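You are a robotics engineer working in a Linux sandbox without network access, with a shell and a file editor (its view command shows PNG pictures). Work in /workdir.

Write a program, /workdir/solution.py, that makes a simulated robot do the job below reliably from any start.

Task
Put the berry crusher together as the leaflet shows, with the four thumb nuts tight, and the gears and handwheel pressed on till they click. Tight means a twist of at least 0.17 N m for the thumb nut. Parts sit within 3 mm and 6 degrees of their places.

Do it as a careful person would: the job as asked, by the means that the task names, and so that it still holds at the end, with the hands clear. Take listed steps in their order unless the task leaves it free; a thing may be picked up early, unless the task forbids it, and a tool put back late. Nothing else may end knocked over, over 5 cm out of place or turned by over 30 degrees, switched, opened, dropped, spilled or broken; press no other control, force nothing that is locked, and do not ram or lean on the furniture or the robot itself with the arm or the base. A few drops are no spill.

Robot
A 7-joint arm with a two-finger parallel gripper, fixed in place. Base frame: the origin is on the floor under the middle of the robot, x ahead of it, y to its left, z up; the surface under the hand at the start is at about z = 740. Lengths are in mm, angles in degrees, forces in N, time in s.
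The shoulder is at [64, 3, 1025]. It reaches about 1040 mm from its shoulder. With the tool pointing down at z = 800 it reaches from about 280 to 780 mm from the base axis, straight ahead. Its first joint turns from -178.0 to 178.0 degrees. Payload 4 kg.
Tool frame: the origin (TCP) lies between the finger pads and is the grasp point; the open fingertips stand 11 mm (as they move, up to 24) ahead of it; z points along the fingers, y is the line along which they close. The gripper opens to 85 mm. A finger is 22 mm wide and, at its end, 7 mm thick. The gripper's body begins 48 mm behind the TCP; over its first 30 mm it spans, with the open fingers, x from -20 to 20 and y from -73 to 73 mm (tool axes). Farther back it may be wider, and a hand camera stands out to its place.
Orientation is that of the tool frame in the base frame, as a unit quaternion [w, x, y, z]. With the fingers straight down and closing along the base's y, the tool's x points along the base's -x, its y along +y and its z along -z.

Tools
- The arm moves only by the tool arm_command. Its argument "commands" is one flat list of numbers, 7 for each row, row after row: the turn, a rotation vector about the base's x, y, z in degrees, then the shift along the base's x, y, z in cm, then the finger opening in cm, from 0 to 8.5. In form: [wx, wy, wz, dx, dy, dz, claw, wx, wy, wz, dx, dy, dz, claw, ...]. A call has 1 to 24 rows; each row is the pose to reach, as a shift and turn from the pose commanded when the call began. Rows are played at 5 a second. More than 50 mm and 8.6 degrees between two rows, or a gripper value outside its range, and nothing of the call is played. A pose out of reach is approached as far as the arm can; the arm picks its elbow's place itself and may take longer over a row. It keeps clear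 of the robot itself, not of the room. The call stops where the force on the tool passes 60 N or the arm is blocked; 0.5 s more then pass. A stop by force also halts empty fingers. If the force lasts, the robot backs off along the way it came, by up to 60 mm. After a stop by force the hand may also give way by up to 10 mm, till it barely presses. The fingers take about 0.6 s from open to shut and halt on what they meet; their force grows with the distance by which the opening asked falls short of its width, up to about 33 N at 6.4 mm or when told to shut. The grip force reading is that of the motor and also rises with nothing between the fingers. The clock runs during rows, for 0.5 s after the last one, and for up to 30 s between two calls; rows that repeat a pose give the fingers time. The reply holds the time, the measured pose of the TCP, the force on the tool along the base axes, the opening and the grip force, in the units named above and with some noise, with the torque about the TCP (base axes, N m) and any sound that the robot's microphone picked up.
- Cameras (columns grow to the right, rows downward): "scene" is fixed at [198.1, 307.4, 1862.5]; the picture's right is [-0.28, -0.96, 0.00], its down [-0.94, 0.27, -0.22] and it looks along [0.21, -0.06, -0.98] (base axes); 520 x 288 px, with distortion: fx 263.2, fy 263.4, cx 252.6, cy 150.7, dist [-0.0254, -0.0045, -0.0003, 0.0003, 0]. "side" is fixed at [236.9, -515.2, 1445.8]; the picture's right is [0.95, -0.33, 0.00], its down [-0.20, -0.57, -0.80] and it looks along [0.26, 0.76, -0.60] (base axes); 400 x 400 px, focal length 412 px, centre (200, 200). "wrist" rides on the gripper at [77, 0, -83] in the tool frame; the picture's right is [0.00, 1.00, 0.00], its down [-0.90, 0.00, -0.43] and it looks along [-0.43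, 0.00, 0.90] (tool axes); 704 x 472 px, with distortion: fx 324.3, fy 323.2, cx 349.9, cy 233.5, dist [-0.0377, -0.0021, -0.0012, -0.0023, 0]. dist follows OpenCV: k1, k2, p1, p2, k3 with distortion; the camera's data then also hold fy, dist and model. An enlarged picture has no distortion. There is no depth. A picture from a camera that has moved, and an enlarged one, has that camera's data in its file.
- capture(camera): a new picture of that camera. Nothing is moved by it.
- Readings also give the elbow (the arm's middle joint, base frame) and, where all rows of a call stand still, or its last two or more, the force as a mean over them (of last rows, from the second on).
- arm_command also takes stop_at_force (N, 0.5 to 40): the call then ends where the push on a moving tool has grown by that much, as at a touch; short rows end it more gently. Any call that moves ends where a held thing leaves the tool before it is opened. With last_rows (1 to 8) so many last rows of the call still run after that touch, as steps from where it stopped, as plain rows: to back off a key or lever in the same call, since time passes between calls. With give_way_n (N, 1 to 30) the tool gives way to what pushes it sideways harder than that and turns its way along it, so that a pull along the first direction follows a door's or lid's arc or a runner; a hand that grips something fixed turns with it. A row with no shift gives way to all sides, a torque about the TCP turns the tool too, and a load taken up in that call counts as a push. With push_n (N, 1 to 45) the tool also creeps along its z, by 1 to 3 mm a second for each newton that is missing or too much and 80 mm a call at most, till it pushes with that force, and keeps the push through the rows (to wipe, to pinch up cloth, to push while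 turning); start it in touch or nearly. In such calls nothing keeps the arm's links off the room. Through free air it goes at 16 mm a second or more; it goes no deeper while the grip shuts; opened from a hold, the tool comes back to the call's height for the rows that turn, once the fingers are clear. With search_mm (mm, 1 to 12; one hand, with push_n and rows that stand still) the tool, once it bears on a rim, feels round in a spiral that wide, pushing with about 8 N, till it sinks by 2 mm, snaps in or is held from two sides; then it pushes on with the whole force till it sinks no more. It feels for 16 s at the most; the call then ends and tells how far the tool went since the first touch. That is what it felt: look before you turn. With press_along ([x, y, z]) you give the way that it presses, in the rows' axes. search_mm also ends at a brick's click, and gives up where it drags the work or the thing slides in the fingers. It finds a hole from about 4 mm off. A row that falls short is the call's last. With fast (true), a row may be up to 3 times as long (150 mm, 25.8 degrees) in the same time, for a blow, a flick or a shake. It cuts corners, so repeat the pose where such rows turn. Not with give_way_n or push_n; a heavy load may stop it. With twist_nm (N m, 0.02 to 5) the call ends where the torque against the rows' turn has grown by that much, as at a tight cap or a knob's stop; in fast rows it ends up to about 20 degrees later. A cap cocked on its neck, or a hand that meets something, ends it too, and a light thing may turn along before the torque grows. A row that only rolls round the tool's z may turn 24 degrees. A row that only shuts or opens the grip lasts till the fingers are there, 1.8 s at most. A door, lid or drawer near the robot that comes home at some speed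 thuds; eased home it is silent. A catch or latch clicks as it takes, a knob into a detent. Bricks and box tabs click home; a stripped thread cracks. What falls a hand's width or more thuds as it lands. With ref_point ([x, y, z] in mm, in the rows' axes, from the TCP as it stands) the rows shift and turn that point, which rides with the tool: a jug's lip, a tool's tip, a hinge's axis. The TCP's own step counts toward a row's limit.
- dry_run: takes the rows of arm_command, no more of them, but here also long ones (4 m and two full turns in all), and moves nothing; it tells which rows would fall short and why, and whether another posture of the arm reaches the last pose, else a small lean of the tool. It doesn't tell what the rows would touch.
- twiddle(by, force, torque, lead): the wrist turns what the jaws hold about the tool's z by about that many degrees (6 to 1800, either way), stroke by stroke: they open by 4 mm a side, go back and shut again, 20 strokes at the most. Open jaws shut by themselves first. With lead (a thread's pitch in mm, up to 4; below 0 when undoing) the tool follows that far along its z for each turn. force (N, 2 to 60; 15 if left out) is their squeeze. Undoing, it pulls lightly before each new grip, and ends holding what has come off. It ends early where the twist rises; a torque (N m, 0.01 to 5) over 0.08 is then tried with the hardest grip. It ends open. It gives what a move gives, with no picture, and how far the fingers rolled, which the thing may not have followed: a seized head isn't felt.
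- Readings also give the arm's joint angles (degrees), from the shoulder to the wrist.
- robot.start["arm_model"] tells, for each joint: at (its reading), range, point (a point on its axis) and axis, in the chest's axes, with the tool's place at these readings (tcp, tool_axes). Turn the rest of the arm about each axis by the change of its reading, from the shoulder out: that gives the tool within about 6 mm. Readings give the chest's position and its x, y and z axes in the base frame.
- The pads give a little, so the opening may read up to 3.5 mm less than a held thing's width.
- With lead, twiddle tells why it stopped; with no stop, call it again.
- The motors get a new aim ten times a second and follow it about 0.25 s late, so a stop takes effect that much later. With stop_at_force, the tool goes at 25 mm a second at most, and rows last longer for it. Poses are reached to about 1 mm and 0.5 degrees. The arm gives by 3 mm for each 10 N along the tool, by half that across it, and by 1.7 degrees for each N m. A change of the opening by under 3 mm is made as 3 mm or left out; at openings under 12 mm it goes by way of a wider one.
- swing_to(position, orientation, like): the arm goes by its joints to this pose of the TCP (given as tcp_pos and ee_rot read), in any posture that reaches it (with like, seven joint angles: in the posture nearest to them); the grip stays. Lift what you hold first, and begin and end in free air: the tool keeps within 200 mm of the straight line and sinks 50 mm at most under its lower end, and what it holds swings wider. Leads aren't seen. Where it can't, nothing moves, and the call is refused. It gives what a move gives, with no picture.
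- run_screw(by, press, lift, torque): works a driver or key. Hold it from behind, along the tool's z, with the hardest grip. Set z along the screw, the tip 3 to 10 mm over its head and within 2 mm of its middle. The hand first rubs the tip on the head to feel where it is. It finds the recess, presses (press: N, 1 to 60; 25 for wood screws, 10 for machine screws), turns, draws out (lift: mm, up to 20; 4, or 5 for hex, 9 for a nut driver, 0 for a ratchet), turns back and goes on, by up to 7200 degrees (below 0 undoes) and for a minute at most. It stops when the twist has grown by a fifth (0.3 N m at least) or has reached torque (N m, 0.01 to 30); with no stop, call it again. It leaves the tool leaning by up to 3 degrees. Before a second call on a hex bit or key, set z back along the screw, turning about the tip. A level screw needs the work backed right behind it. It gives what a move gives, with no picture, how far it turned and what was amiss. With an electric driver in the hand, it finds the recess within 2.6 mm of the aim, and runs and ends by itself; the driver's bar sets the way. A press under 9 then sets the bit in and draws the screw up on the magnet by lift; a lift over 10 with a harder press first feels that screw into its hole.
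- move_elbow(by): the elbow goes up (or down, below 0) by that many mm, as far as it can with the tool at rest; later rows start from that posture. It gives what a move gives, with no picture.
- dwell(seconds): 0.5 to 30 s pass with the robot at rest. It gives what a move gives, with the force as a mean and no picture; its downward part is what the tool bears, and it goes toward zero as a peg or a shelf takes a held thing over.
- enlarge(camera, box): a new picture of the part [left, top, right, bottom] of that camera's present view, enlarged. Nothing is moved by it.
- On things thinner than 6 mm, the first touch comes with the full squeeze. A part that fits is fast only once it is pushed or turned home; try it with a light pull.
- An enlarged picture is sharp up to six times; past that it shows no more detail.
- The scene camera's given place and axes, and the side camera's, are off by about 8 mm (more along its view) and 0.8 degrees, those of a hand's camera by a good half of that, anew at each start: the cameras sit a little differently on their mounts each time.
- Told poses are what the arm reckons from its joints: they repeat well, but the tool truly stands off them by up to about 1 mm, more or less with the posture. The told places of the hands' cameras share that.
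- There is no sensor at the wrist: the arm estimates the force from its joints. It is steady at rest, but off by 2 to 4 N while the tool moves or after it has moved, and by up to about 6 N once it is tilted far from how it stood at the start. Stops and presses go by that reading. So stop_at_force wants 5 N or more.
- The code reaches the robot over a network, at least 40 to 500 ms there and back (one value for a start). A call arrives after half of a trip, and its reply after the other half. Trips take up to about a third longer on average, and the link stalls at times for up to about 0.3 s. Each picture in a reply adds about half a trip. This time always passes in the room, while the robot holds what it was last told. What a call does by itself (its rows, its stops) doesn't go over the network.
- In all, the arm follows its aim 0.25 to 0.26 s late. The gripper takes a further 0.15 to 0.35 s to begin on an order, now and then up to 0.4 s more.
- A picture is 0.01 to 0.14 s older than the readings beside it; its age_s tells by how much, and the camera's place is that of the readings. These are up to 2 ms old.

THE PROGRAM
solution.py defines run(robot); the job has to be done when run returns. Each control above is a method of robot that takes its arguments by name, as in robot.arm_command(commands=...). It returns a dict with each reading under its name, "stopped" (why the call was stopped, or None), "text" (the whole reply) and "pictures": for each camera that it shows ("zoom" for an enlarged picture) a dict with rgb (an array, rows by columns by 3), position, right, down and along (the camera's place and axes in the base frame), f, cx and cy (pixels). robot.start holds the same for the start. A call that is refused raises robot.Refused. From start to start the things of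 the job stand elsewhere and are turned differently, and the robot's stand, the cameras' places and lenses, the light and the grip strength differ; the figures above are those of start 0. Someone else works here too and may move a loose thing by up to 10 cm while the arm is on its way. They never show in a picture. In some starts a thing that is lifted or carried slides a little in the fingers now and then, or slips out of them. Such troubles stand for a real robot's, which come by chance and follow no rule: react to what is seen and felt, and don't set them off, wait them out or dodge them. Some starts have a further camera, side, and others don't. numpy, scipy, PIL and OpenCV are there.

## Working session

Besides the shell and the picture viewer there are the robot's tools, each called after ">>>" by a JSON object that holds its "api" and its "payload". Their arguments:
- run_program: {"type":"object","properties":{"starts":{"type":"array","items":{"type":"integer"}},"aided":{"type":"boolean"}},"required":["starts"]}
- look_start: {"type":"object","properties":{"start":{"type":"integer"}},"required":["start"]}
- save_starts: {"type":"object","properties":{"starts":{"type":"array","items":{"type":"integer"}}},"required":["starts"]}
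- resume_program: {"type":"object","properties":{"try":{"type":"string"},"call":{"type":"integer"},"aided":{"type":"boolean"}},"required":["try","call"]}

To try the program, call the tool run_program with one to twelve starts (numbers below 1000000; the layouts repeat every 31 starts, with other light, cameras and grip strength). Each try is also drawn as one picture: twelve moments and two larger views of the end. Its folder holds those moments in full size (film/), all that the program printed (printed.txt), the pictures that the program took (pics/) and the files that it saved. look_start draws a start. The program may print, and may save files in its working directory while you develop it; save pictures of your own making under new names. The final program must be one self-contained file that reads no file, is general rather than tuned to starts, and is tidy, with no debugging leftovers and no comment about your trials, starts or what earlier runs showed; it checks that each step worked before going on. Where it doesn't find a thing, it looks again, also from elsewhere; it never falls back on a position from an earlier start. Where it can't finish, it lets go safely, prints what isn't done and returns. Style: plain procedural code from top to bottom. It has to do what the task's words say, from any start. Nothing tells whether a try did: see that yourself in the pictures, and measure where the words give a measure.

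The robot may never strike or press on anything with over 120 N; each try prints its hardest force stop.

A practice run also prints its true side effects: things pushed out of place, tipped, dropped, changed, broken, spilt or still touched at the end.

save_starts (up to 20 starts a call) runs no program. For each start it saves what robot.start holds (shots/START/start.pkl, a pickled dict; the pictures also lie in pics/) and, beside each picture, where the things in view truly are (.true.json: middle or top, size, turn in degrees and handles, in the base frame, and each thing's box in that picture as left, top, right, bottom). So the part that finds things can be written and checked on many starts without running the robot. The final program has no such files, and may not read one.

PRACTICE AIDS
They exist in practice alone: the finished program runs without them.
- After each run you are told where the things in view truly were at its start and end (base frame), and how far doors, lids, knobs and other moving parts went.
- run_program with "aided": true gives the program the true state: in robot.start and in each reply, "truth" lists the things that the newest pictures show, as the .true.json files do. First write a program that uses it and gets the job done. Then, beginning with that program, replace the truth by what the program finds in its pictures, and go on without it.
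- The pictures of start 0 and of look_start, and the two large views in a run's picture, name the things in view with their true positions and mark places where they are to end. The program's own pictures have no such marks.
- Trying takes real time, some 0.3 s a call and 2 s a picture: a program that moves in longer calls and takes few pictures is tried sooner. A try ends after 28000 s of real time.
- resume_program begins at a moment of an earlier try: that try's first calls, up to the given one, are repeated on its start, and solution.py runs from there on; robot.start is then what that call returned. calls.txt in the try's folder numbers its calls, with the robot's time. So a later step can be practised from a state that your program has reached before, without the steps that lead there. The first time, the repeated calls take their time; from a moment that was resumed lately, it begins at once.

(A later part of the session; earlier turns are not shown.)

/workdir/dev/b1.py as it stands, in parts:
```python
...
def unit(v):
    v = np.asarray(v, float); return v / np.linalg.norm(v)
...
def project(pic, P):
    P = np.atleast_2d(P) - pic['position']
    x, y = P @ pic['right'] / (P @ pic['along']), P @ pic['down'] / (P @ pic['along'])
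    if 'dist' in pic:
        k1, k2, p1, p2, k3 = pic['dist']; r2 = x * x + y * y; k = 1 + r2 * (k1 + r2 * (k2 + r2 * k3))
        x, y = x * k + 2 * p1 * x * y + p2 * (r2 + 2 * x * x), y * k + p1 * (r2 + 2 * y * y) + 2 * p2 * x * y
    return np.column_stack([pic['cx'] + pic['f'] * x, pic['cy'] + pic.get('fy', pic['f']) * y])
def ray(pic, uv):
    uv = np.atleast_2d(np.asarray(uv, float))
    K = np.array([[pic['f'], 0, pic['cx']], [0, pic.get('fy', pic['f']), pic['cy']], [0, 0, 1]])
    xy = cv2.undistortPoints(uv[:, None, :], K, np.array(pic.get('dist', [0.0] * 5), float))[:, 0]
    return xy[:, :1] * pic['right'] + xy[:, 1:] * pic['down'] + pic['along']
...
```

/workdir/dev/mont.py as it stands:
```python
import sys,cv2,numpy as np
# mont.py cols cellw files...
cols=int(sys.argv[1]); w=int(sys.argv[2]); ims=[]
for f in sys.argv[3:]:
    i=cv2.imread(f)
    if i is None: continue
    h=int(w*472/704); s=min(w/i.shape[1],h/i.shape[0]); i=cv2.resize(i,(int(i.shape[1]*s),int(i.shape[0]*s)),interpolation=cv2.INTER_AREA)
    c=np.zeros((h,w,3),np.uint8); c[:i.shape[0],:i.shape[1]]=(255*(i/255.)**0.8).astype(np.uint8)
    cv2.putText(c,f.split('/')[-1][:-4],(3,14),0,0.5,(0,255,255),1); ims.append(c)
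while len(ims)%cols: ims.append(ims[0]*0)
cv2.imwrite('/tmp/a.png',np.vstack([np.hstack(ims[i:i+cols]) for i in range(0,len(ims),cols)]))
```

View /tmp/a.png

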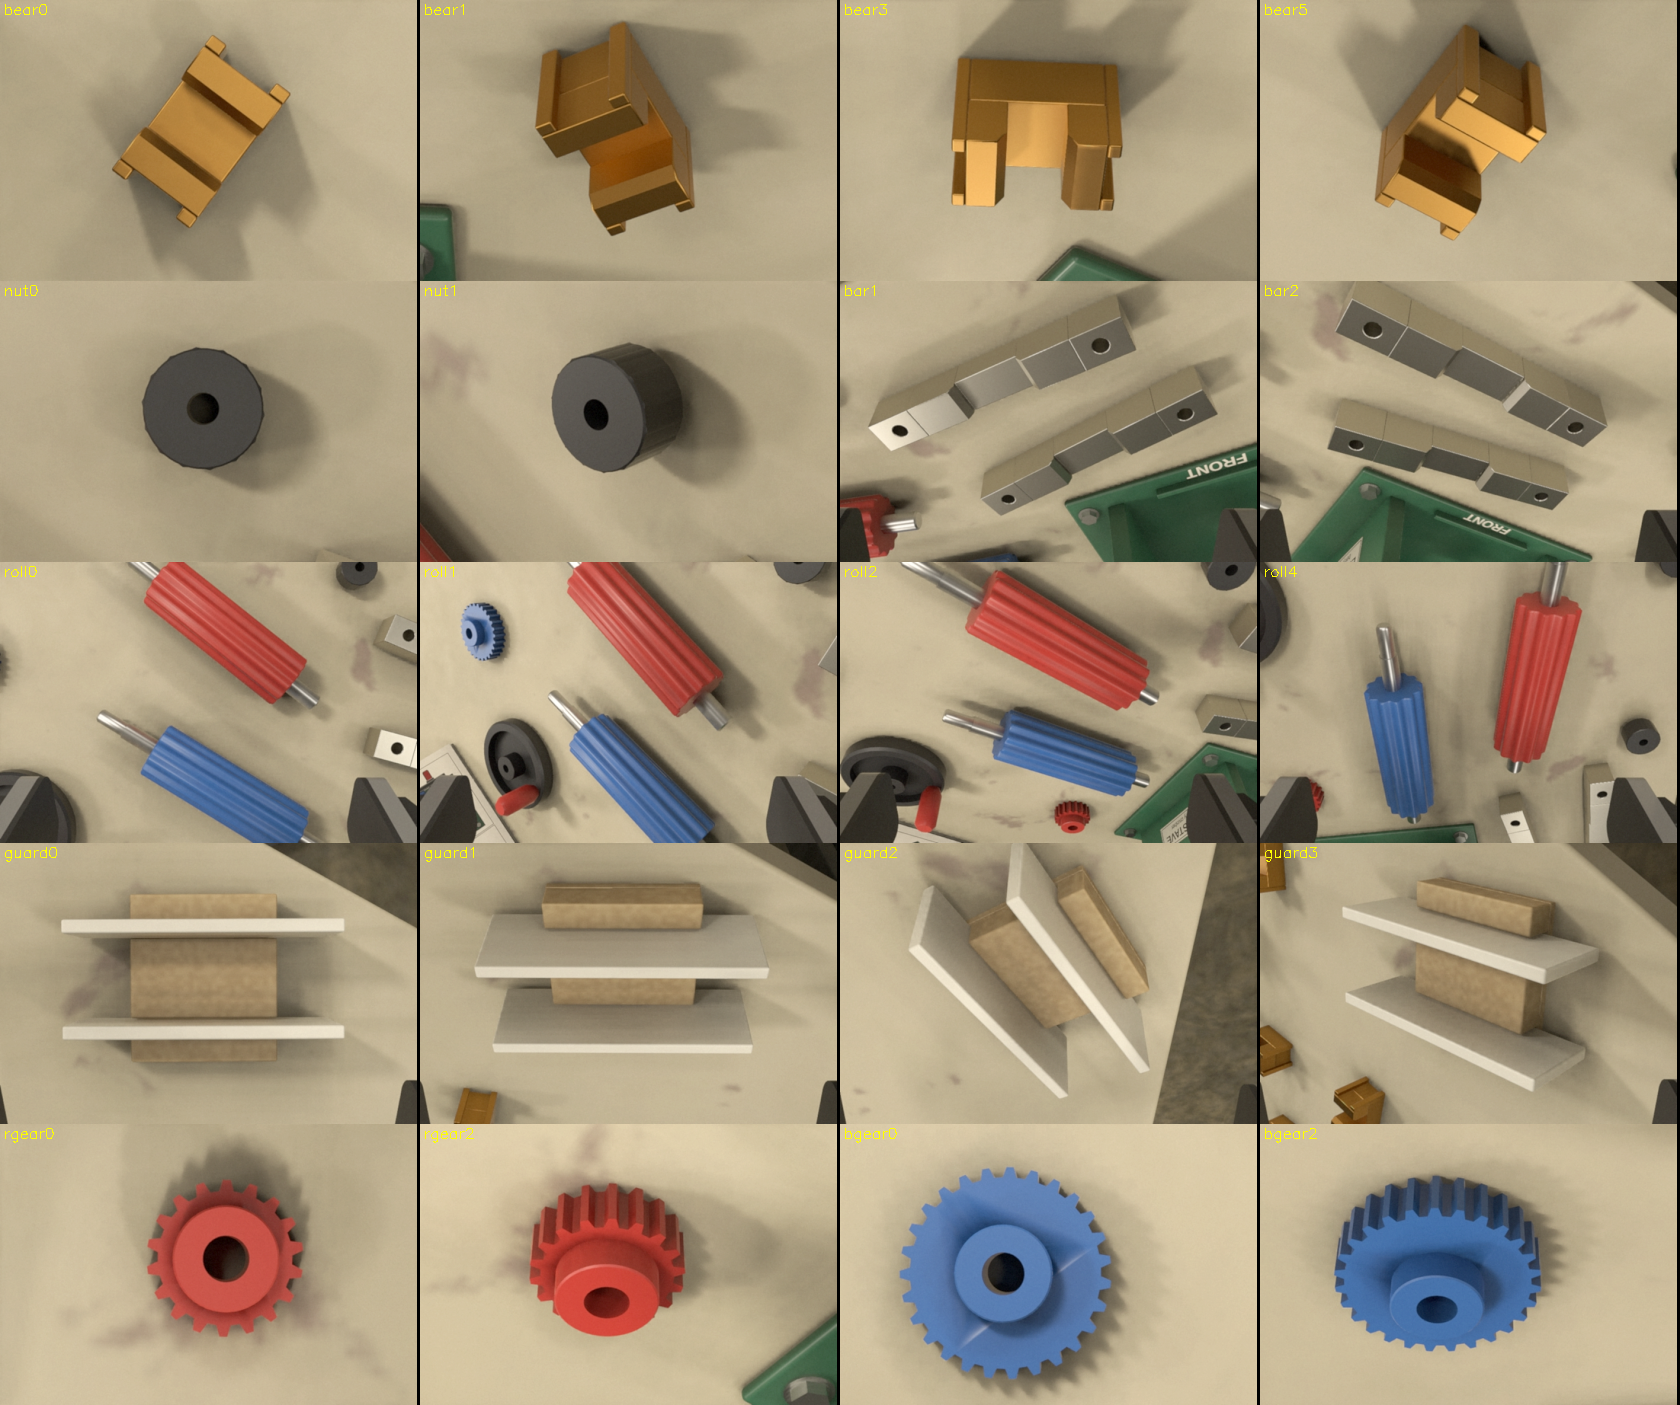

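```bash
cd /workdir/runs/005_start0; python3 ../../dev/mont.py 4 420 pan{0,1,2,3}.png hop{0,1,2,3,6}.png wheel{0,2,6}.png
```

```text
(no output)
```

View /tmp/a.png

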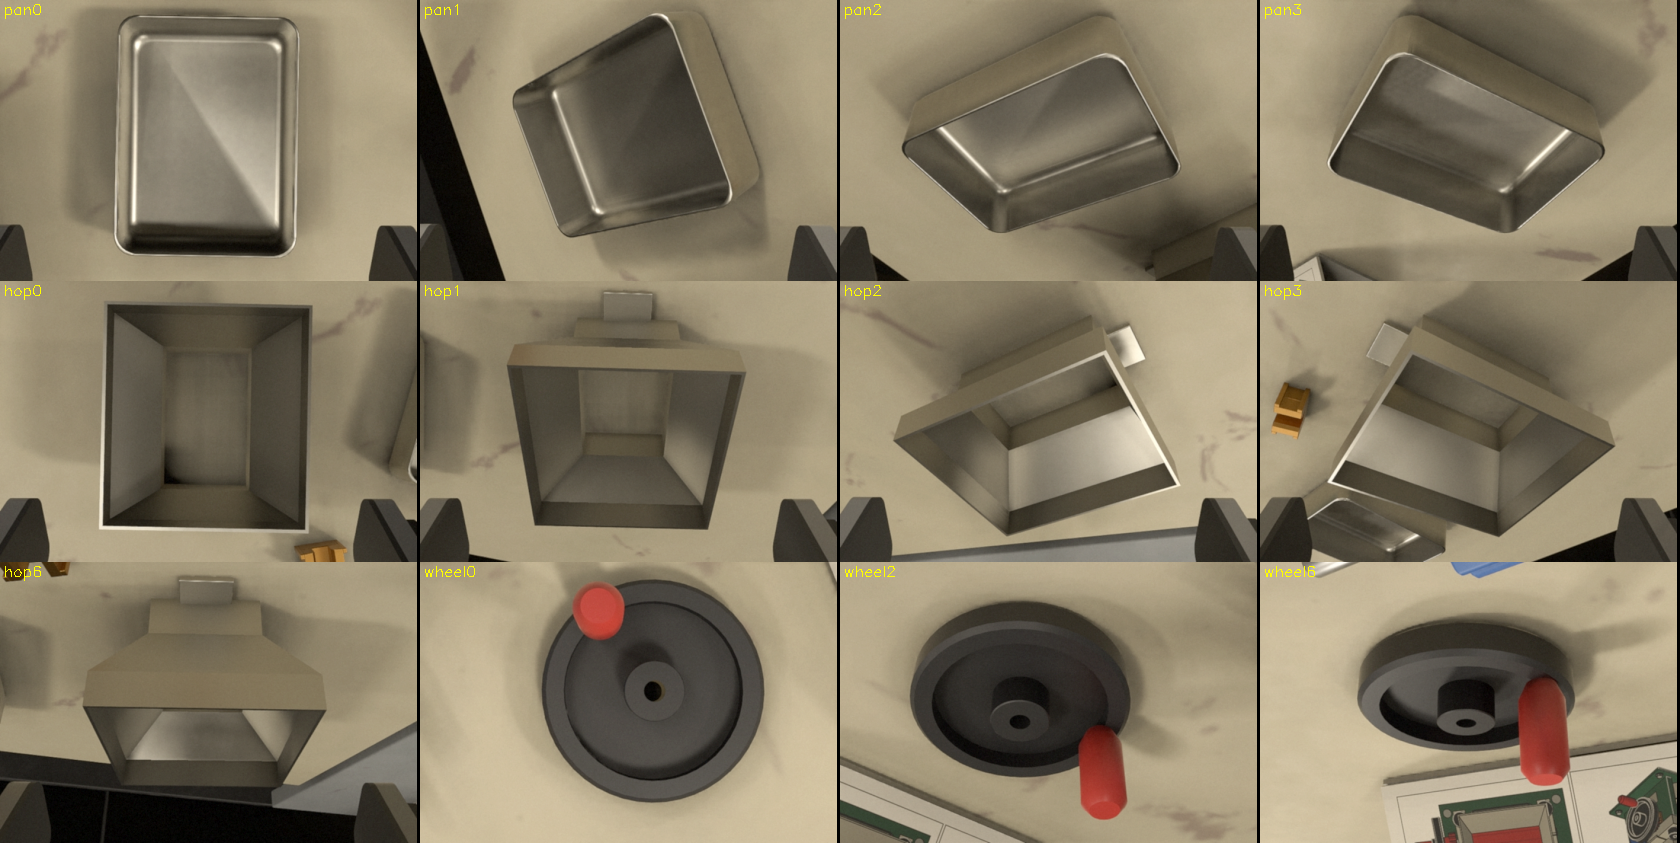

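```bash
cd /workdir; cat > dev/ba0.py <<'E'
import sys,glob; sys.path.insert(0,'/workdir/dev')
from b1 import *
from scipy.optimize import least_squares
np.set_printoptions(precision=3,suppress=True,linewidth=150)
fs=sorted(glob.glob('runs/005_start0/*_c.pkl'))
pics=[pickle.load(open(f,'rb')) for f in fs]
sift=cv2.SIFT_create(1500,contrastThreshold=0.015)
K=[]
mask=np.full((472,704),255,np.uint8); mask[280:,:245]=0; mask[280:,450:]=0
for p in pics:
    k,d=sift.detectAndCompute(cv2.cvtColor(p['rgb'],cv2.COLOR_RGB2GRAY),mask)
    K.append((np.array([a.pt for a in k]),d))
def axes(p): return np.column_stack([p['right'],p['down'],p['along']])
def nrm(p,uv): return ray(p,uv)@axes(p)
M=[]
bf=cv2.BFMatcher()
for i in range(len(pics)):
  for j in range(i):
    if np.linalg.norm(pics[i]['position']-pics[j]['position'])>350: continue
    m=[a for a,b in bf.knnMatch(K[i][1],K[j][1],2) if a.distance<0.7*b.distance]
    if len(m)<5: continue
    ua=K[i][0][[a.queryIdx for a in m]]; ub=K[j][0][[a.trainIdx for a in m]]
    ra,rb=ray(pics[i],ua),ray(pics[j],ub); n=np.cross(ra,rb); n/=np.linalg.norm(n,axis=1)[:,None]
    ok=abs(n@(pics[i]['position']-pics[j]['position']))<15
    if ok.sum()>4:
        for a,b in zip(ua[ok],ub[ok]): M.append([i,j,*a,*b])
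M=np.array(M); print(len(M))
I,J=M[:,0].astype(int),M[:,1].astype(int)
A=np.array([axes(p) for p in pics]); P=np.array([p['position'] for p in pics])
na=nrm(pics[0],M[:,2:4]); nb=nrm(pics[0],M[:,4:6])
def res(x,per=False):
    D=Rot.from_rotvec(x[:3],degrees=True).as_matrix()
    AA=A@D; PP=P+A@x[3:6]
    if per:
        y=x[8:].reshape(-1,6); AA=Rot.from_rotvec(y[:,:3],degrees=True).as_matrix()@AA; PP=PP+y[:,3:]
    def f(n):
        s=1+x[6]/100+x[7]/100*(n[:,0]**2+n[:,1]**2); return n*np.c_[s,s,np.ones(len(n))]
    ra=np.einsum('nij,nj->ni',AA[I],f(na)); rb=np.einsum('nij,nj->ni',AA[J],f(nb))
    b=PP[I]-PP[J]; b/=np.linalg.norm(b,axis=1)[:,None]
    e=np.einsum('ni,ni->n',np.cross(ra,rb),b)/np.sqrt((np.cross(ra,b)**2).sum(1)+(np.cross(rb,b)**2).sum(1))*324
    return np.r_[e,(x[8:].reshape(-1,6)/[.1,.1,.1,.5,.5,.5]).ravel()*0.3] if per else e
r=least_squares(res,np.zeros(8),loss='cauchy',f_scale=1.0)
r=least_squares(res,r.x,loss='cauchy',f_scale=0.4)
print(r.x,np.median(abs(r.fun)))
r2=least_squares(lambda x:res(np.r_[x,0,0]),r.x[:6],loss='cauchy',f_scale=0.4)
print(r2.x,np.median(abs(r2.fun)))
r3=least_squares(res,np.r_[r.x,np.zeros(6*len(pics))],loss='soft_l1',f_scale=0.2,args=(True,),max_nfev=25)
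print(r3.x[:8],np.median(abs(r3.fun[:len(M)])),r3.x[8:].reshape(-1,6).std(0))
E
time python3 dev/ba0.py
```

```text
13118
[-0.478  0.01  -0.212  1.921  0.009 -2.998  0.033 -0.018] 0.5161433923016092
[-0.482  0.01  -0.212  1.921 -0.014 -3.059] 0.5154618713126327
[-0.333  0.084 -0.239  1.317  0.71  -2.175 -0.066 -0.384] 0.31914623452050567 [0.225 0.175 0.135 0.571 0.788 0.558]
real	0m30.407s
user	0m43.337s
sys	0m1.690s
```

```bash
cd /workdir; cat > dev/meas.py <<'E'
import sys,glob; sys.path.insert(0,'/workdir/dev')
from b1 import *
np.set_printoptions(precision=2,suppress=True,linewidth=150)
CAL=np.array([-0.48,0.01,-0.21,1.92,0,-3.0])
def load(n,cal=None,run='005_start0'):
    cal=CAL if cal is None else cal
    p=pickle.load(open(f'/workdir/runs/{run}/{n}.pkl','rb'))
    A=np.column_stack([p['right'],p['down'],p['along']])
    p['position']=p['position']+A@cal[3:]; A=A@Rot.from_rotvec(cal[:3],degrees=True).as_matrix()
    p['right'],p['down'],p['along']=A.T; p['cx']-=0.5; p['cy']-=0.5
    return p
def tri(obs):
    A=np.zeros((3,3));B=np.zeros(3)
    for p,u in obs:
        r=unit(ray(p,u)[0]);M=np.eye(3)-np.outer(r,r);A+=M;B+=M@p['position']
    return np.linalg.solve(A,B)
def rect(p,O,U,V,ur,vr,s=5,grid=10,gamma=0.7):
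    u=np.arange(ur[0],ur[1],1/s); v=np.arange(vr[1],vr[0],-1/s)
    P=O+u[None,:,None]*U+v[:,None,None]*V
    uv=project(p,P.reshape(-1,3)).reshape(len(v),len(u),2).astype(np.float32)
    im=cv2.remap(p['rgb'][:,:,::-1],uv[...,0],uv[...,1],cv2.INTER_CUBIC)
    im=(255*(im/255.)**gamma).astype(np.uint8); g=im.copy()
    for a in range(int(np.ceil(ur[0]/grid))*grid,int(ur[1]),grid):
        x=int((a-ur[0])*s); cv2.line(g,(x,0),(x,9999),(255,255,255),1); cv2.putText(im,str(a),(x+1,10),0,0.35,(255,0,255),1)
    for a in range(int(np.ceil(vr[0]/grid))*grid,int(vr[1]),grid):
        y=int((vr[1]-a)*s); cv2.line(g,(0,y),(9999,y),(255,255,255),1); cv2.putText(im,str(a),(0,y-1),0,0.35,(255,0,255),1)
    return cv2.addWeighted(im,0.75,g,0.25,0)
def stack(rows,name='/tmp/a.png'):
    def pad(i,h,w): return cv2.copyMakeBorder(i,0,h-i.shape[0],0,w-i.shape[1],0)
    R=[np.hstack([pad(i,max(j.shape[0] for j in r),i.shape[1]+4) for i in r]) for r in rows]
    cv2.imwrite(name,np.vstack([pad(i,i.shape[0]+4,max(j.shape[1] for j in R)) for i in R]))
def Rz(a):
    return Rot.from_euler('z',a,degrees=True).as_matrix()
E
python3 - <<'E'
import sys; sys.path.insert(0,'/workdir/dev')
from meas import *
p9,p10,p11=[load(f'frame{i}') for i in (9,10,11)]
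k=704/520
def c(u,o): return (np.array(u)-o)*k
D={'BL':[(135,1210),(722,1337),(1171,1173)],'BR':[(386,1190),(678,1098),(1413,1128)],'FL':[(171,1369),(925,1298),(1214,1368)],'FR':[(379,1357),(884,1059),(1446,1328)]}
P={n:tri([(p9,c(u[0],[0,1044])),(p10,c(u[1],[520,1044])),(p11,c(u[2],[1040,1044]))]) for n,u in D.items()}
print(P); C=sum(P.values())/4; x=(P['BR']+P['FR']-P['BL']-P['FL'])/2; y=(P['BR']-P['FR']+P['BL']-P['FL'])/2
print(C,np.linalg.norm(x),np.linalg.norm(y),np.degrees(np.arctan2(x[1],x[0])),np.degrees(np.arctan2(y[1],y[0]))-90)
R=Rz(np.degrees(np.arctan2(x[1],x[0]))); X,Y,Z=R.T; O=np.r_[C[:2],740]
h=np.linalg.norm(x)/2
stack([[rect(load('frame7'),O+X*(h+7),Y,Z,(-85,85),(-5,145),4),rect(load('frame8'),O+X*(h-7),Y,Z,(-85,85),(-5,145),4)],
 [rect(load('frame11'),O+Z*6,X,Y,(-110,110),(-100,100),3.2),rect(load('frame10'),O+Z*100,X,Y,(-100,100),(-100,100),3.2)]])
E
```

```text
{'BL': array([481.24, 407.2 , 872.48]), 'BR': array([576.37, 311.1 , 869.33]), 'FL': array([399.09, 325.61, 867.99]), 'FR': array([494.13, 228.38, 867.24])}
[487.71 318.07 869.26] 135.60233277836642 116.2544499067197 -45.47339021362157 -45.015265941542715
```

View /tmp/a.png

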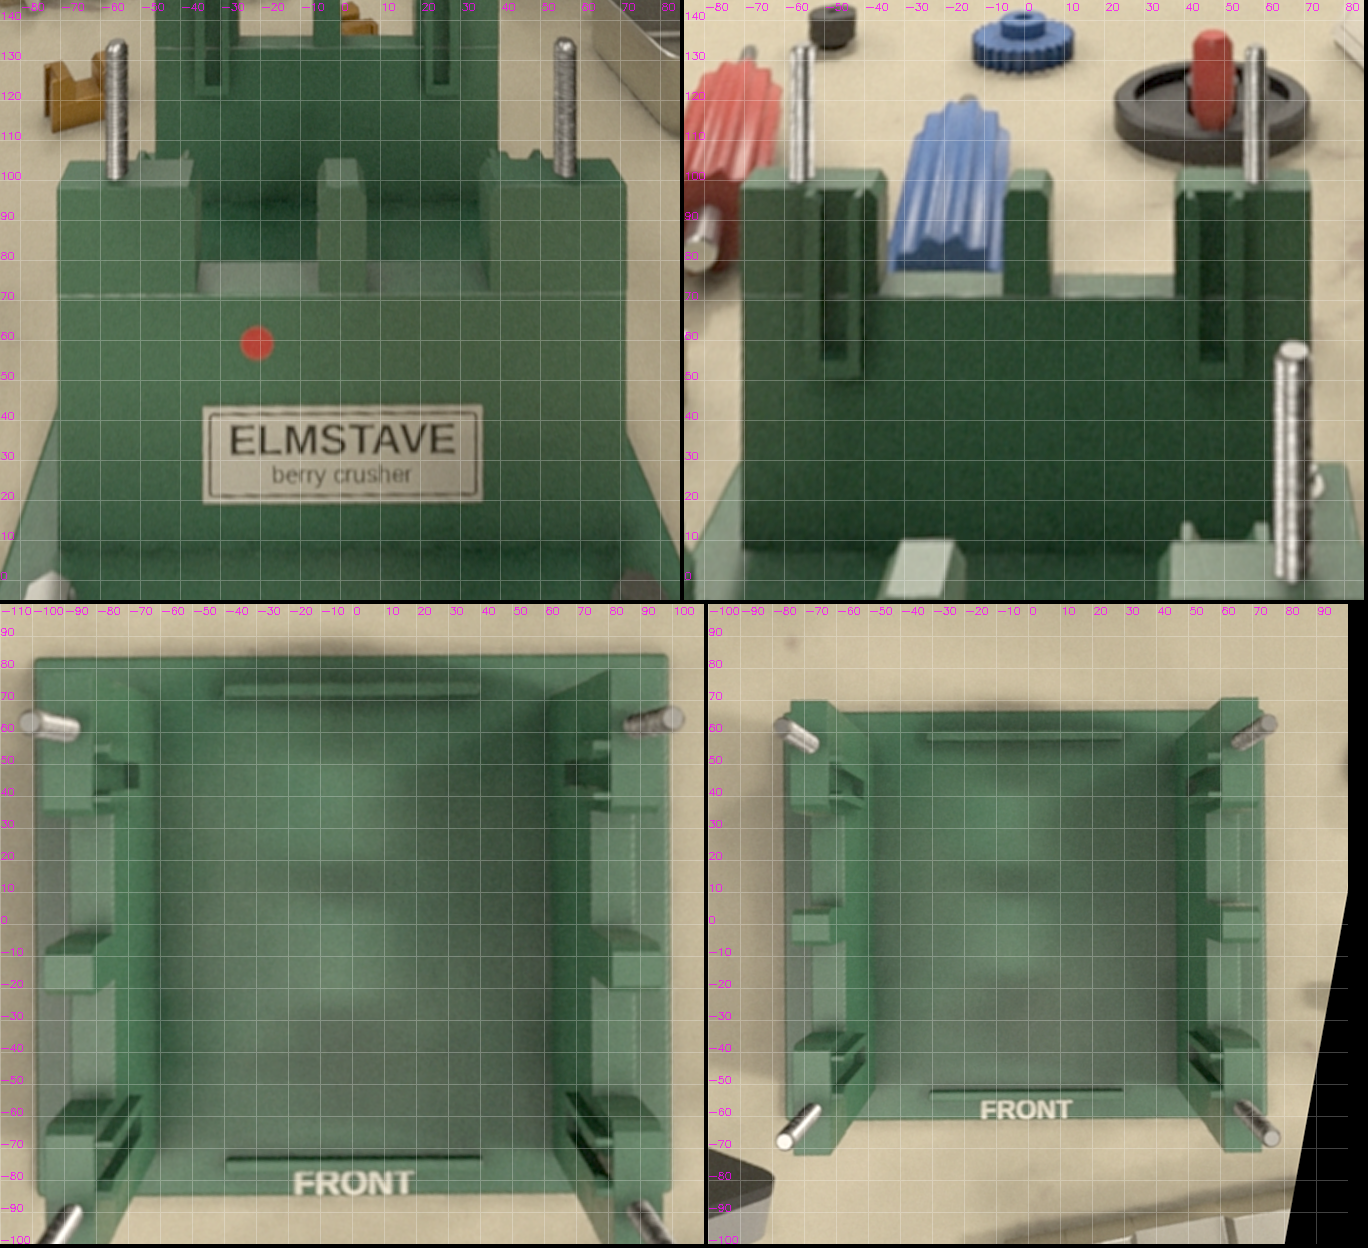

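```bash
cd /workdir; mkdir -p src; cat > src/10_geom.py <<'E'
"""Assemble the berry crusher as its leaflet shows.

Every part is a small solid model whose edges are fitted to pictures of the wrist camera.
A pose is a 4 x 4 matrix in the base frame; lengths are in mm and angles in degrees.
"""
from types import SimpleNamespace

import cv2
import numpy as np
from scipy import ndimage
from scipy.spatial.transform import Rotation

X, Y, Z = np.eye(3)
S = SimpleNamespace()


# ---------------------------------------------------------------- geometry

def unit(v):
    v = np.asarray(v, float)
    return v / np.maximum(np.linalg.norm(v, axis=-1, keepdims=True), 1e-12)


def norm(v):
    return float(np.linalg.norm(v))


def wrap(angle, period=360.0):
    return (angle + period / 2) % period - period / 2


def rotation(vector):
    return cv2.Rodrigues(np.radians(np.asarray(vector, float)))[0]


def rotation_vector(matrix):
    return Rotation.from_matrix(matrix[:3, :3]).as_rotvec(degrees=True)


def pose(place=(0, 0, 0), axes=None):
    T = np.eye(4)
    T[:3, 3] = place
    if axes is not None:
        T[:3, :3] = axes
    return T


def shift(x=0.0, y=0.0, z=0.0):
    return pose((x, y, z))


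def turn(axis, angle):
    return pose(axes=rotation(np.asarray(axis) * angle))


def flat_pose(x, y, z, yaw):
    return shift(x, y, z) @ turn(Z, yaw)


def inverse(T):
    return pose(-T[:3, :3].T @ T[:3, 3], T[:3, :3].T)


def apply(T, points):
    return np.asarray(points, float) @ T[:3, :3].T + T[:3, 3]


def heading(v):
    return float(np.degrees(np.arctan2(v[1], v[0])))


def direction(angle):
    return np.array([np.cos(np.radians(angle)), np.sin(np.radians(angle)), 0.0])


def angle_between(a, b):
    return float(np.degrees(np.arccos(np.clip(unit(a) @ unit(b), -1, 1))))


E
cat > src/20_solids.py <<'E'
# ---------------------------------------------------------------- solid models

def prism(outline, axis, low, high):
    """A convex solid, given as its two end polygons."""
    outline = np.array(outline, float)
    return np.array([np.insert(outline, axis, level, axis=1) for level in (low, high)])


def box(x0, x1, y0, y1, z0, z1):
    return prism([(x0, y0), (x1, y0), (x1, y1), (x0, y1)], 2, z0, z1)


def circle(radius, middle=(0, 0), sides=32):
    a = np.arange(sides) * 2 * np.pi / sides
    return np.column_stack([np.cos(a), np.sin(a)]) * radius + middle


def cylinder(radius, low, high, middle=(0, 0), axis=2, sides=32):
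    return prism(circle(radius, middle, sides), axis, low, high)


def ring(radius, z, middle=(0, 0), sides=20):
    return np.insert(circle(radius, middle, sides), 2, z, axis=1)


def mirrored(solids, *axes):
    for axis in axes:
        solids = solids + [s * (1 - 2 * np.eye(3)[axis]) for s in solids]
    return solids


def planes_of(solid):
    """Outward normals and offsets of the side faces, then of the two ends."""
    low, high = solid
    ahead = np.roll(solid, -1, axis=1)
    normals = np.vstack([np.cross(ahead[1] - low, high - ahead[0]),
                         np.cross(solid - solid.mean(1, keepdims=True), ahead - solid).sum(1)])
    on = np.vstack([low, low[0], high[0]])
    normals = unit(normals)
    normals *= np.sign(((on - solid.mean((0, 1))) * normals).sum(1))[:, None]
    return normals, (normals * on).sum(1)


def inside(planes, points, margin=0.0):
    hit = np.zeros(len(points), bool)
    for normals, offsets in planes:
        hit |= (points @ normals.T - offsets < margin).all(1)
    return hit


def hidden(planes, points, eye):
    """Which points lie behind one of the solids, as seen from the eye."""
    rays = unit(eye - points)
    far = np.linalg.norm(eye - points, axis=1)
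    out = np.zeros(len(points), bool)
    for normals, offsets in planes:
        rate = rays @ normals.T
        t = (offsets - 0.03 - points @ normals.T) / np.where(abs(rate) < 1e-9, 1e-9, rate)
        enter = np.where(rate < 0, t, 0).max(1).clip(0)
        leave = np.minimum(np.where(rate > -1e-9, t, np.inf).min(1), far)
        out |= leave - enter > 0.25
    return out


def make_model(solids, loops=(), step=3.0, plain=()):
    """Sample the edges of a union of solids and of closed lines; plain solids only hide things."""
    planes = [planes_of(s) for s in list(solids) + list(plain)]
    edges = []
    for solid, (normals, _) in zip(solids, planes):
        n = solid.shape[1]
        for i in range(n):
            j = (i + 1) % n
            edges += [(solid[0, i], solid[0, j], normals[i], normals[n]),
                      (solid[1, i], solid[1, j], normals[i], normals[n + 1]),
                      (solid[0, j], solid[1, j], normals[i], normals[j])]
    for loop in loops:
        edges += [(a, b, np.zeros(3), np.zeros(3)) for a, b in zip(loop, np.roll(loop, -1, axis=0))]
    rows = []
    for a, b, first, second in edges:
        count = max(1, round(norm(b - a) / step))
        rows += [(a + (b - a) * (k + 0.5) / count, unit(b - a), first, second) for k in range(count)]
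    points, tangents, first, second = np.array(rows).transpose(1, 0, 2)
    bend = (first * second).sum(1, keepdims=True)
    past_first = inside(planes, points + 0.2 * unit(first - second * bend) - 0.02 * second)
    past_second = inside(planes, points + 0.2 * unit(second - first * bend) - 0.02 * first)
    covered = inside(planes, points + 0.2 * unit(first + second))
    keep = ~first.any(1) | ~(past_first | past_second) | (covered & (past_first != past_second))
    return SimpleNamespace(planes=planes, points=points[keep], tangents=tangents[keep], first=first[keep],
                           second=second[keep], smooth=bend[keep, 0] > 0.9)


def placed_planes(planes, T):
    return [(n @ T[:3, :3].T, d + n @ (T[:3, :3].T @ T[:3, 3])) for n, d in planes]


E
cat > src/30_vision.py <<'E'
# ---------------------------------------------------------------- pictures and edge fitting

def make_view(picture):
    """A picture with its camera; self.cover lists the solids that may hide things in it."""
    axes = np.column_stack([picture['right'], picture['down'], picture['along']])
    rgb = np.ascontiguousarray(picture['rgb'])
    tone = cv2.GaussianBlur(np.sqrt(rgb.astype(np.float32) + 6) * 16, (0, 0), 0.7)
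    grain = float(np.median(abs(tone[:, 2:] - tone[:, :-2]))) / 2
    told = pose(picture['position'], Rotation.from_matrix(axes).as_matrix())
    return SimpleNamespace(rgb=rgb, tone=tone, grain=max(grain, 0.15), told=told, T=told, cover=[],
                           focal=np.array([picture['f'], picture.get('fy', picture['f'])], float),
                           centre=np.array([picture['cx'], picture['cy']]) - 0.5,
                           dist=np.array(picture.get('dist', np.zeros(5)), float))


def project(view, points):
    p = apply(inverse(view.T), points)
    x, y = np.moveaxis(p[..., :2] / np.maximum(p[..., 2:], 1.0), -1, 0).clip(-1.6, 1.6)
    k1, k2, p1, p2, k3 = view.dist
    r2 = x * x + y * y
    k = 1 + r2 * (k1 + r2 * (k2 + r2 * k3))
    xy = [x * k + 2 * p1 * x * y + p2 * (r2 + 2 * x * x), y * k + p1 * (r2 + 2 * y * y) + 2 * p2 * x * y]
    return np.where(p[..., 2:] > 1, np.stack(xy, -1) * view.focal + view.centre, -1e4)


def on_level(view, pixels, z):
    """Where the rays through these pixels meet the level z."""
    xy = (np.array(pixels, float).reshape(-1, 1, 2) - view.centre) / view.focal
    xy = cv2.undistortPoints(xy, np.eye(3), view.dist)[:, 0]
    rays = np.column_stack([xy, np.ones(len(xy))]) @ view.T[:3, :3].T
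    return view.T[:3, 3] + rays * ((z - view.T[2, 3]) / rays[:, 2:])


def in_picture(view, pixels, margin=3):
    return ((pixels > margin) & (pixels < np.array(view.rgb.shape[1::-1]) - 1 - margin)).all(-1)


def sample(image, pixels):
    pixels = pixels.astype(np.float32)
    return cv2.remap(image, pixels[..., 0], pixels[..., 1], cv2.INTER_LINEAR, borderMode=cv2.BORDER_REPLICATE)


def visible_edges(view, model, T, cover=()):
    """The model's edge points that the view shows: index, place, pixel and normal in the picture."""
    eye = apply(inverse(T), view.T[:3, 3])
    to_eye = eye - model.points
    facing = (to_eye * model.first).sum(1) * (to_eye * model.second).sum(1)
    index = np.flatnonzero((~model.smooth | (facing < 0)) & in_picture(view, project(view, apply(T, model.points))))
    index = index[~hidden(model.planes, model.points[index], eye)]
    index = index[~hidden(view.cover + list(cover), apply(T, model.points[index]), view.T[:3, 3])]
    points = apply(T, model.points[index])
    pixels = project(view, points)
    along = project(view, points + 0.2 * model.tangents[index] @ T[:3, :3].T) - pixels
    scale = view.focal[0] / apply(inverse(view.T), points)[:, 2]
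    keep = np.linalg.norm(along, axis=1) > 0.04 * scale
    along = unit(along[keep])
    return SimpleNamespace(index=index[keep], points=points[keep], pixels=pixels[keep], along=along,
                           normals=along[:, ::-1] * [1, -1], scale=scale[keep])


def edge_profiles(view, edges, reach):
    """Edge strength across each edge point, pixel by pixel, in units of the picture's grain."""
    steps = np.arange(-reach - 1, reach + 2)
    across = edges.pixels[:, None] + steps[None, :, None] * edges.normals[:, None]
    strips = [sample(view.tone, across + k * edges.along[:, None]) for k in (-3, -1.5, 0, 1.5, 3)]
    mean = sum(strips) / 5
    slope = np.linalg.norm(mean[:, 2:] - mean[:, :-2], axis=2) / 2
    drift = np.linalg.norm(strips[4] + strips[3] - strips[1] - strips[0], axis=2)[:, 1:-1] / 9
    return np.maximum(slope - 0.8 * drift, 0) / view.grain * in_picture(view, across[:, 1:-1], 1)


def nearest_edges(profiles, spread):
    """Offset (pixels) and weight of the likeliest edge in each profile."""
    left, mid, right = profiles[:, :-2], profiles[:, 1:-1], profiles[:, 2:]
    steps = np.arange(mid.shape[1]) - mid.shape[1] // 2
    offsets = steps + ((left - right) / np.minimum(2 * (left - 2 * mid + right), -1e-6)).clip(-0.5, 0.5)
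    strength = np.where((mid >= left) & (mid > right) & (mid > 2), mid, 0)
    best = (np.sqrt(strength) * np.exp(-0.5 * (offsets / spread[:, None]) ** 2)).argmax(1)
    rows = np.arange(len(mid))
    found = strength[rows, best]
    return offsets[rows, best], found / (found + 4)


def twists(T, shifts=(), turns=()):
    """Free motions of a thing: shifts along, and turns about, axes of the frame T."""
    rows = [np.r_[np.zeros(3), T[:3, :3] @ a] for a in shifts]
    for a in turns:
        w = np.radians(T[:3, :3] @ a)
        rows.append(np.r_[w, np.cross(T[:3, 3], w)])
    return np.array(rows)


def displaced(T, motions, amounts):
    w, v = np.split(np.asarray(amounts) @ motions, 2)
    return pose(T[:3, 3] + np.cross(w, T[:3, 3]) + v, rotation(np.degrees(w)) @ T[:3, :3])


def edge_rates(view, edges, motions):
    """Pixels that each edge point moves across its edge for one unit of each motion."""
    moved = edges.points + 0.05 * (np.cross(motions[:, None, :3], edges.points) + motions[:, None, 3:])
    return ((project(view, moved) - edges.pixels) * edges.normals).sum(2).T / 0.05


def coarse_fit(views, model, T, motions, spans, cover=()):
    """Try a grid of displacements within the spans and keep the one that meets the most edges."""
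    count = {1: 41, 2: 31, 3: 19, 4: 9}.get(len(spans), 5)
    grid = np.stack(np.meshgrid(*[np.linspace(-s, s, count) for s in spans]), -1).reshape(-1, len(spans))
    total = -1e-6 * ((grid / spans) ** 2).sum(1)
    for view in views:
        edges = visible_edges(view, model, T, cover)
        if len(edges.index) < 5:
            continue
        rates = edge_rates(view, edges, motions)
        sweep = abs(rates) @ np.asarray(spans, float)
        reach = int(min(sweep.max(), 200)) + 2
        cell = np.median(sweep) / (count - 1)
        profiles = edge_profiles(view, edges, reach)
        profiles = np.maximum(profiles - 1, 0) / (profiles + 6)
        profiles = ndimage.maximum_filter1d(profiles, 1 + 2 * int(cell / 2 + 0.3), axis=1)
        profiles = ndimage.gaussian_filter1d(profiles, max(0.5, cell / 2), axis=1)
        for i in range(0, len(rates), 1 + len(rates) // 350):
            at = np.rint(grid @ rates[i]).astype(int).clip(-reach, reach) + reach
            total += profiles[i, at] * (1 + len(rates) // 350)
    return displaced(T, motions, grid[total.argmax()])


def edge_equations(view, model, T, motions, spread, cover=()):
    """Weighted rows and right sides that pull the model onto edges within about spread mm."""
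    edges = visible_edges(view, model, T, cover)
    if len(edges.index) < 3:
        return np.zeros((0, len(motions))), np.zeros(0), np.zeros(0)
    width = np.maximum(spread * edges.scale, 0.9)
    offsets, weights = nearest_edges(edge_profiles(view, edges, int(2.5 * width.max()) + 2), width)
    met = (weights > 0) & (abs(offsets) < 1.3 * width)
    weights = np.sqrt(weights) / (1 + (offsets / width) ** 2) / np.maximum(0.25 * edges.scale, 0.7)
    return edge_rates(view, edges, motions) * weights[:, None], offsets * weights, met


def fine_fit(views, model, T, motions, cover=(), spreads=(1.5, 1.0, 0.7, 0.5, 0.35, 0.35)):
    """Pull the model onto the nearest edges; gives the pose and the share of its edges that are met."""
    for spread in spreads:
        rows, sides, met = (np.concatenate(a) for a in zip(*[
            edge_equations(view, model, T, motions, spread, cover) for view in views]))
        T = displaced(T, motions, np.linalg.solve(rows.T @ rows + 0.3 * np.eye(len(motions)), rows.T @ sides))
    return T, met.sum() / max(len(met), 25)


E
cat > dev/eng.py <<'E'
import glob,pickle,sys,json,time
for _f in sorted(glob.glob('/workdir/src/[0-8]*.py')): exec(compile(open(_f).read(),_f,'exec'))
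np.set_printoptions(precision=2,suppress=True,linewidth=170)
CAL0=np.array([-0.48,0.01,-0.21,1.92,0,-3.0])
def calT(c): return pose(c[3:],rotation(c[:3]))
def loadv(n,cal=None,run='005_start0'):
    p=pickle.load(open(f'/workdir/runs/{run}/{n}.pkl','rb')); v=make_view(p); v.name=n
    v.T=v.told@calT(CAL0 if cal is None else cal); v.tool=pose(p['tcp'],p['R'])
    v.cover=placed_planes([planes_of(s) for s in mirrored([box(-13,13,41,75,-70,13)],1)],v.tool)
    return v
def draw(view,items,s=1,cover=(),crop=False,gamma=0.75):
    im=(255*(view.rgb[:,:,::-1]/255.)**gamma).astype(np.uint8)
    im=cv2.resize(im,None,fx=s,fy=s,interpolation=cv2.INTER_CUBIC); allp=[]
    for m,T in items:
        e=visible_edges(view,m,T,cover)
        for p,a in zip(e.pixels,e.along):
            p=(p+0.5)*s-0.5; allp.append(p)
            cv2.line(im,tuple(np.rint((p-a*1.5)*16).astype(int).tolist()),tuple(np.rint((p+a*1.5)*16).astype(int).tolist()),(255,0,255),1,cv2.LINE_AA,4)
    if crop and allp:
        a=np.maximum(np.min(allp,0)-20,0).astype(int); b=(np.max(allp,0)+20).astype(int); im=im[a[1]:b[1],a[0]:b[0]]
    return np.ascontiguousarray(im)
def stack(rows,name='/tmp/a.png'):
    def pad(i,h,w): return cv2.copyMakeBorder(i,0,h-i.shape[0],0,w-i.shape[1],0)
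    R=[np.hstack([pad(i,max(j.shape[0] for j in r),i.shape[1]+4) for i in r]) for r in rows]
    cv2.imwrite(name,np.vstack([pad(i,i.shape[0]+4,max(j.shape[1] for j in R)) for i in R]))
def fitbox(im,w,h):
    s=min(w/im.shape[1],h/im.shape[0]); return cv2.resize(im,None,fx=s,fy=s,interpolation=cv2.INTER_AREA if s<1 else cv2.INTER_CUBIC)
def grid_of(ims,cols,w=420,h=300,name='/tmp/a.png'):
    ims=[fitbox(i,w,h) for i in ims]; stack([ims[i:i+cols] for i in range(0,len(ims),cols)],name)
def param_fit(build,P,free,views,T,step=2.0,spreads=(1.5,1,1,.7,.5,.4,.3,.3),cal=False,perview=0.3,dofs=((X,Y),(Z,)),verbose=True):
    """fit shape parameters + pose (+ mount, + small per-view shifts)"""
    P=dict(P); base={id(v):v.T.copy() for v in views}; off=np.zeros((len(views),6)); c=np.zeros(6)
    for sp in spreads:
        m=make_model(*build(**P),step=step); D=[]
        for k in free:
            m2=make_model(*build(**{**P,k:P[k]+1e-4}),step=step)
            if len(m2.points)!=len(m.points): m2=make_model(*build(**{**P,k:P[k]-1e-4}),step=step); D.append((m.points-m2.points)/1e-4)
            else: D.append((m2.points-m.points)/1e-4)
        mo=twists(T,*dofs); n0=len(free); n1=n0+len(mo); n2=n1+6; N=n2+6*len(views); H=np.zeros((N,N)); g=np.zeros(N); mets=[]
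        for i,v in enumerate(views):
            e=visible_edges(v,m,T)
            if len(e.index)<3: continue
            wd=np.maximum(sp*e.scale,0.9); o,w=nearest_edges(edge_profiles(v,e,int(2.5*wd.max())+2),wd)
            mets.append(((w>0)&(abs(o)<1.3*wd)).mean())
            w=np.sqrt(w)/(1+(o/wd)**2)/np.maximum(0.25*e.scale,0.7)
            J=np.zeros((len(o),N))
            for k in range(n0): J[:,k]=((project(v,e.points+0.05*D[k][e.index]@T[:3,:3].T)-e.pixels)*e.normals).sum(1)/0.05
            J[:,n0:n1]=edge_rates(v,e,mo); cm=twists(v.T,(X,Y,Z),(X,Y,Z))[[3,4,5,0,1,2]]; Jc=-edge_rates(v,e,cm)
            if cal: J[:,n1:n2]=Jc
            J[:,n2+6*i:n2+6*i+6]=Jc
            J*=w[:,None]; H+=J.T@J; g+=J.T@(o*w)
        pri=np.tile(1/(perview*np.array([.15,.15,.15,1,1,1]))**2,len(views))*4
        H[np.diag_indices(N)]+=np.r_[np.full(n2,0.05),pri]; g[n2:]-=pri*off.ravel()
        d=np.linalg.solve(H,g)
        for k,n in enumerate(free): P[n]+=float(np.clip(d[k],-sp*1.5,sp*1.5))
        T=displaced(T,mo,d[n0:n1]); c+=d[n1:n2]; off+=d[n2:].reshape(-1,6)
        for i,v in enumerate(views): v.T=base[id(v)]@calT(c)@calT(off[i])
    if verbose:
        print({k:round(P[k],2) for k in free}); print('pose',T[:3,3],round(heading(T[:3,0]),2),'met',np.array(mets),'cal',c,'off sd',off.std(0))
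    return P,T,make_model(*build(**P),step=step),off
E
cat > dev/m_frame.py <<'E'
exec(open('/workdir/dev/eng.py').read())
def build(px,py,pz,xi,xo,wy,zs,zt,y1,y2,ch,cz,sx,sy,sr,sz,ry0,ry1,rz,rx,gx,g0,g1,g2,g3,gz0,gz1,gzb):
    s=[box(-px,px,-py,py,0,pz)]
    s+=mirrored([box(xi,xo,-wy,wy,pz,zs),prism([(-y1,zs),(y1,zs),(y1,zt-cz),(y1-ch,zt),(ch-y1,zt),(-y1,zt-cz)],0,xi,xo)],0)
    s+=mirrored([prism([(y2,zs),(wy,zs),(wy,zt),(y2+ch,zt),(y2,zt-cz)],0,xi,xo),cylinder(sr,zt,sz,(sx,sy),sides=16),
       box(gx,xi,g0,g1,gz0,gz1),box(gx,xi,g2,g3,gz0,gz1),box(gx,xi,g1,g2,gz0,gzb)],0,1)
    s+=mirrored([box(-rx,rx,ry0,ry1,pz,rz)],1)
    return s,[]
P=dict(px=99,py=84,pz=6,xi=62,xo=74,wy=71.5,zs=71.5,zt=98.5,y1=6,y2=36,ch=2,cz=4,sx=68,sy=57,sr=3,sz=133,ry0=71.5,ry1=75,rz=11,rx=40,gx=55,g0=41.5,g1=44.5,g2=51.5,g3=54.5,gz0=54,gz1=97,gzb=57)
V=[loadv(f'frame{i}') for i in range(12)]
T=flat_pose(487.7,318,740,-45.3)
P,T,m,off=param_fit(build,P,['px','py','xi','xo','wy','zt','sx','sy','zs'],V,T,cal=True,spreads=(2,1.5,1,.7))
P,T,m,off=param_fit(build,P,list(P),V,T,cal=True,spreads=(1,.7,.7,.5,.5,.4,.3,.3))
print(off)
C=np.array([np.r_[rotation_vector(inverse(v.told)@v.T),(inverse(v.told)@v.T)[:3,3]] for v in V]); print(C.mean(0),C.std(0))
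pickle.dump((P,T,[v.T for v in V]),open('/tmp/frame.pkl','wb'))
stack([[draw(V[2],[(m,T)],2)[0:800,200:1200],draw(V[7],[(m,T)],2)[150:900,350:1150]]])
E
time python3 dev/m_frame.py
```

```text
{'px': 99.02, 'py': 83.89, 'xi': 61.78, 'xo': 73.35, 'wy': 71.35, 'zt': 97.74, 'sx': 67.62, 'sy': 57.56, 'zs': 70.61}
pose [487.51 318.14 740.  ] -45.13 met [0.84 0.78 0.8  0.82 0.84 0.87 0.84 0.76 0.73 0.83 0.83 0.88] cal [ 0.09 -0.02  0.02 -0.    0.61  1.37] off sd [0.03 0.04 0.03 0.22 0.26 0.21]Traceback (most recent call last):
  File "/workdir/dev/m_frame.py", line 13, in <module>
    P,T,m,off=param_fit(build,P,list(P),V,T,cal=True,spreads=(1,.7,.7,.5,.5,.4,.3,.3))
              ~~~~~~~~~^^^^^^^^^^^^^^^^^^^^^^^^^^^^^^^^^^^^^^^^^^^^^^^^^^^^^^^^^^^^^^^
  File "<string>", line 37, in param_fit
ValueError: operands could not be broadcast together with shapes (4612,3) (4596,3) 

real	0m5.428s
user	0m6.842s
sys	0m0.176s
```

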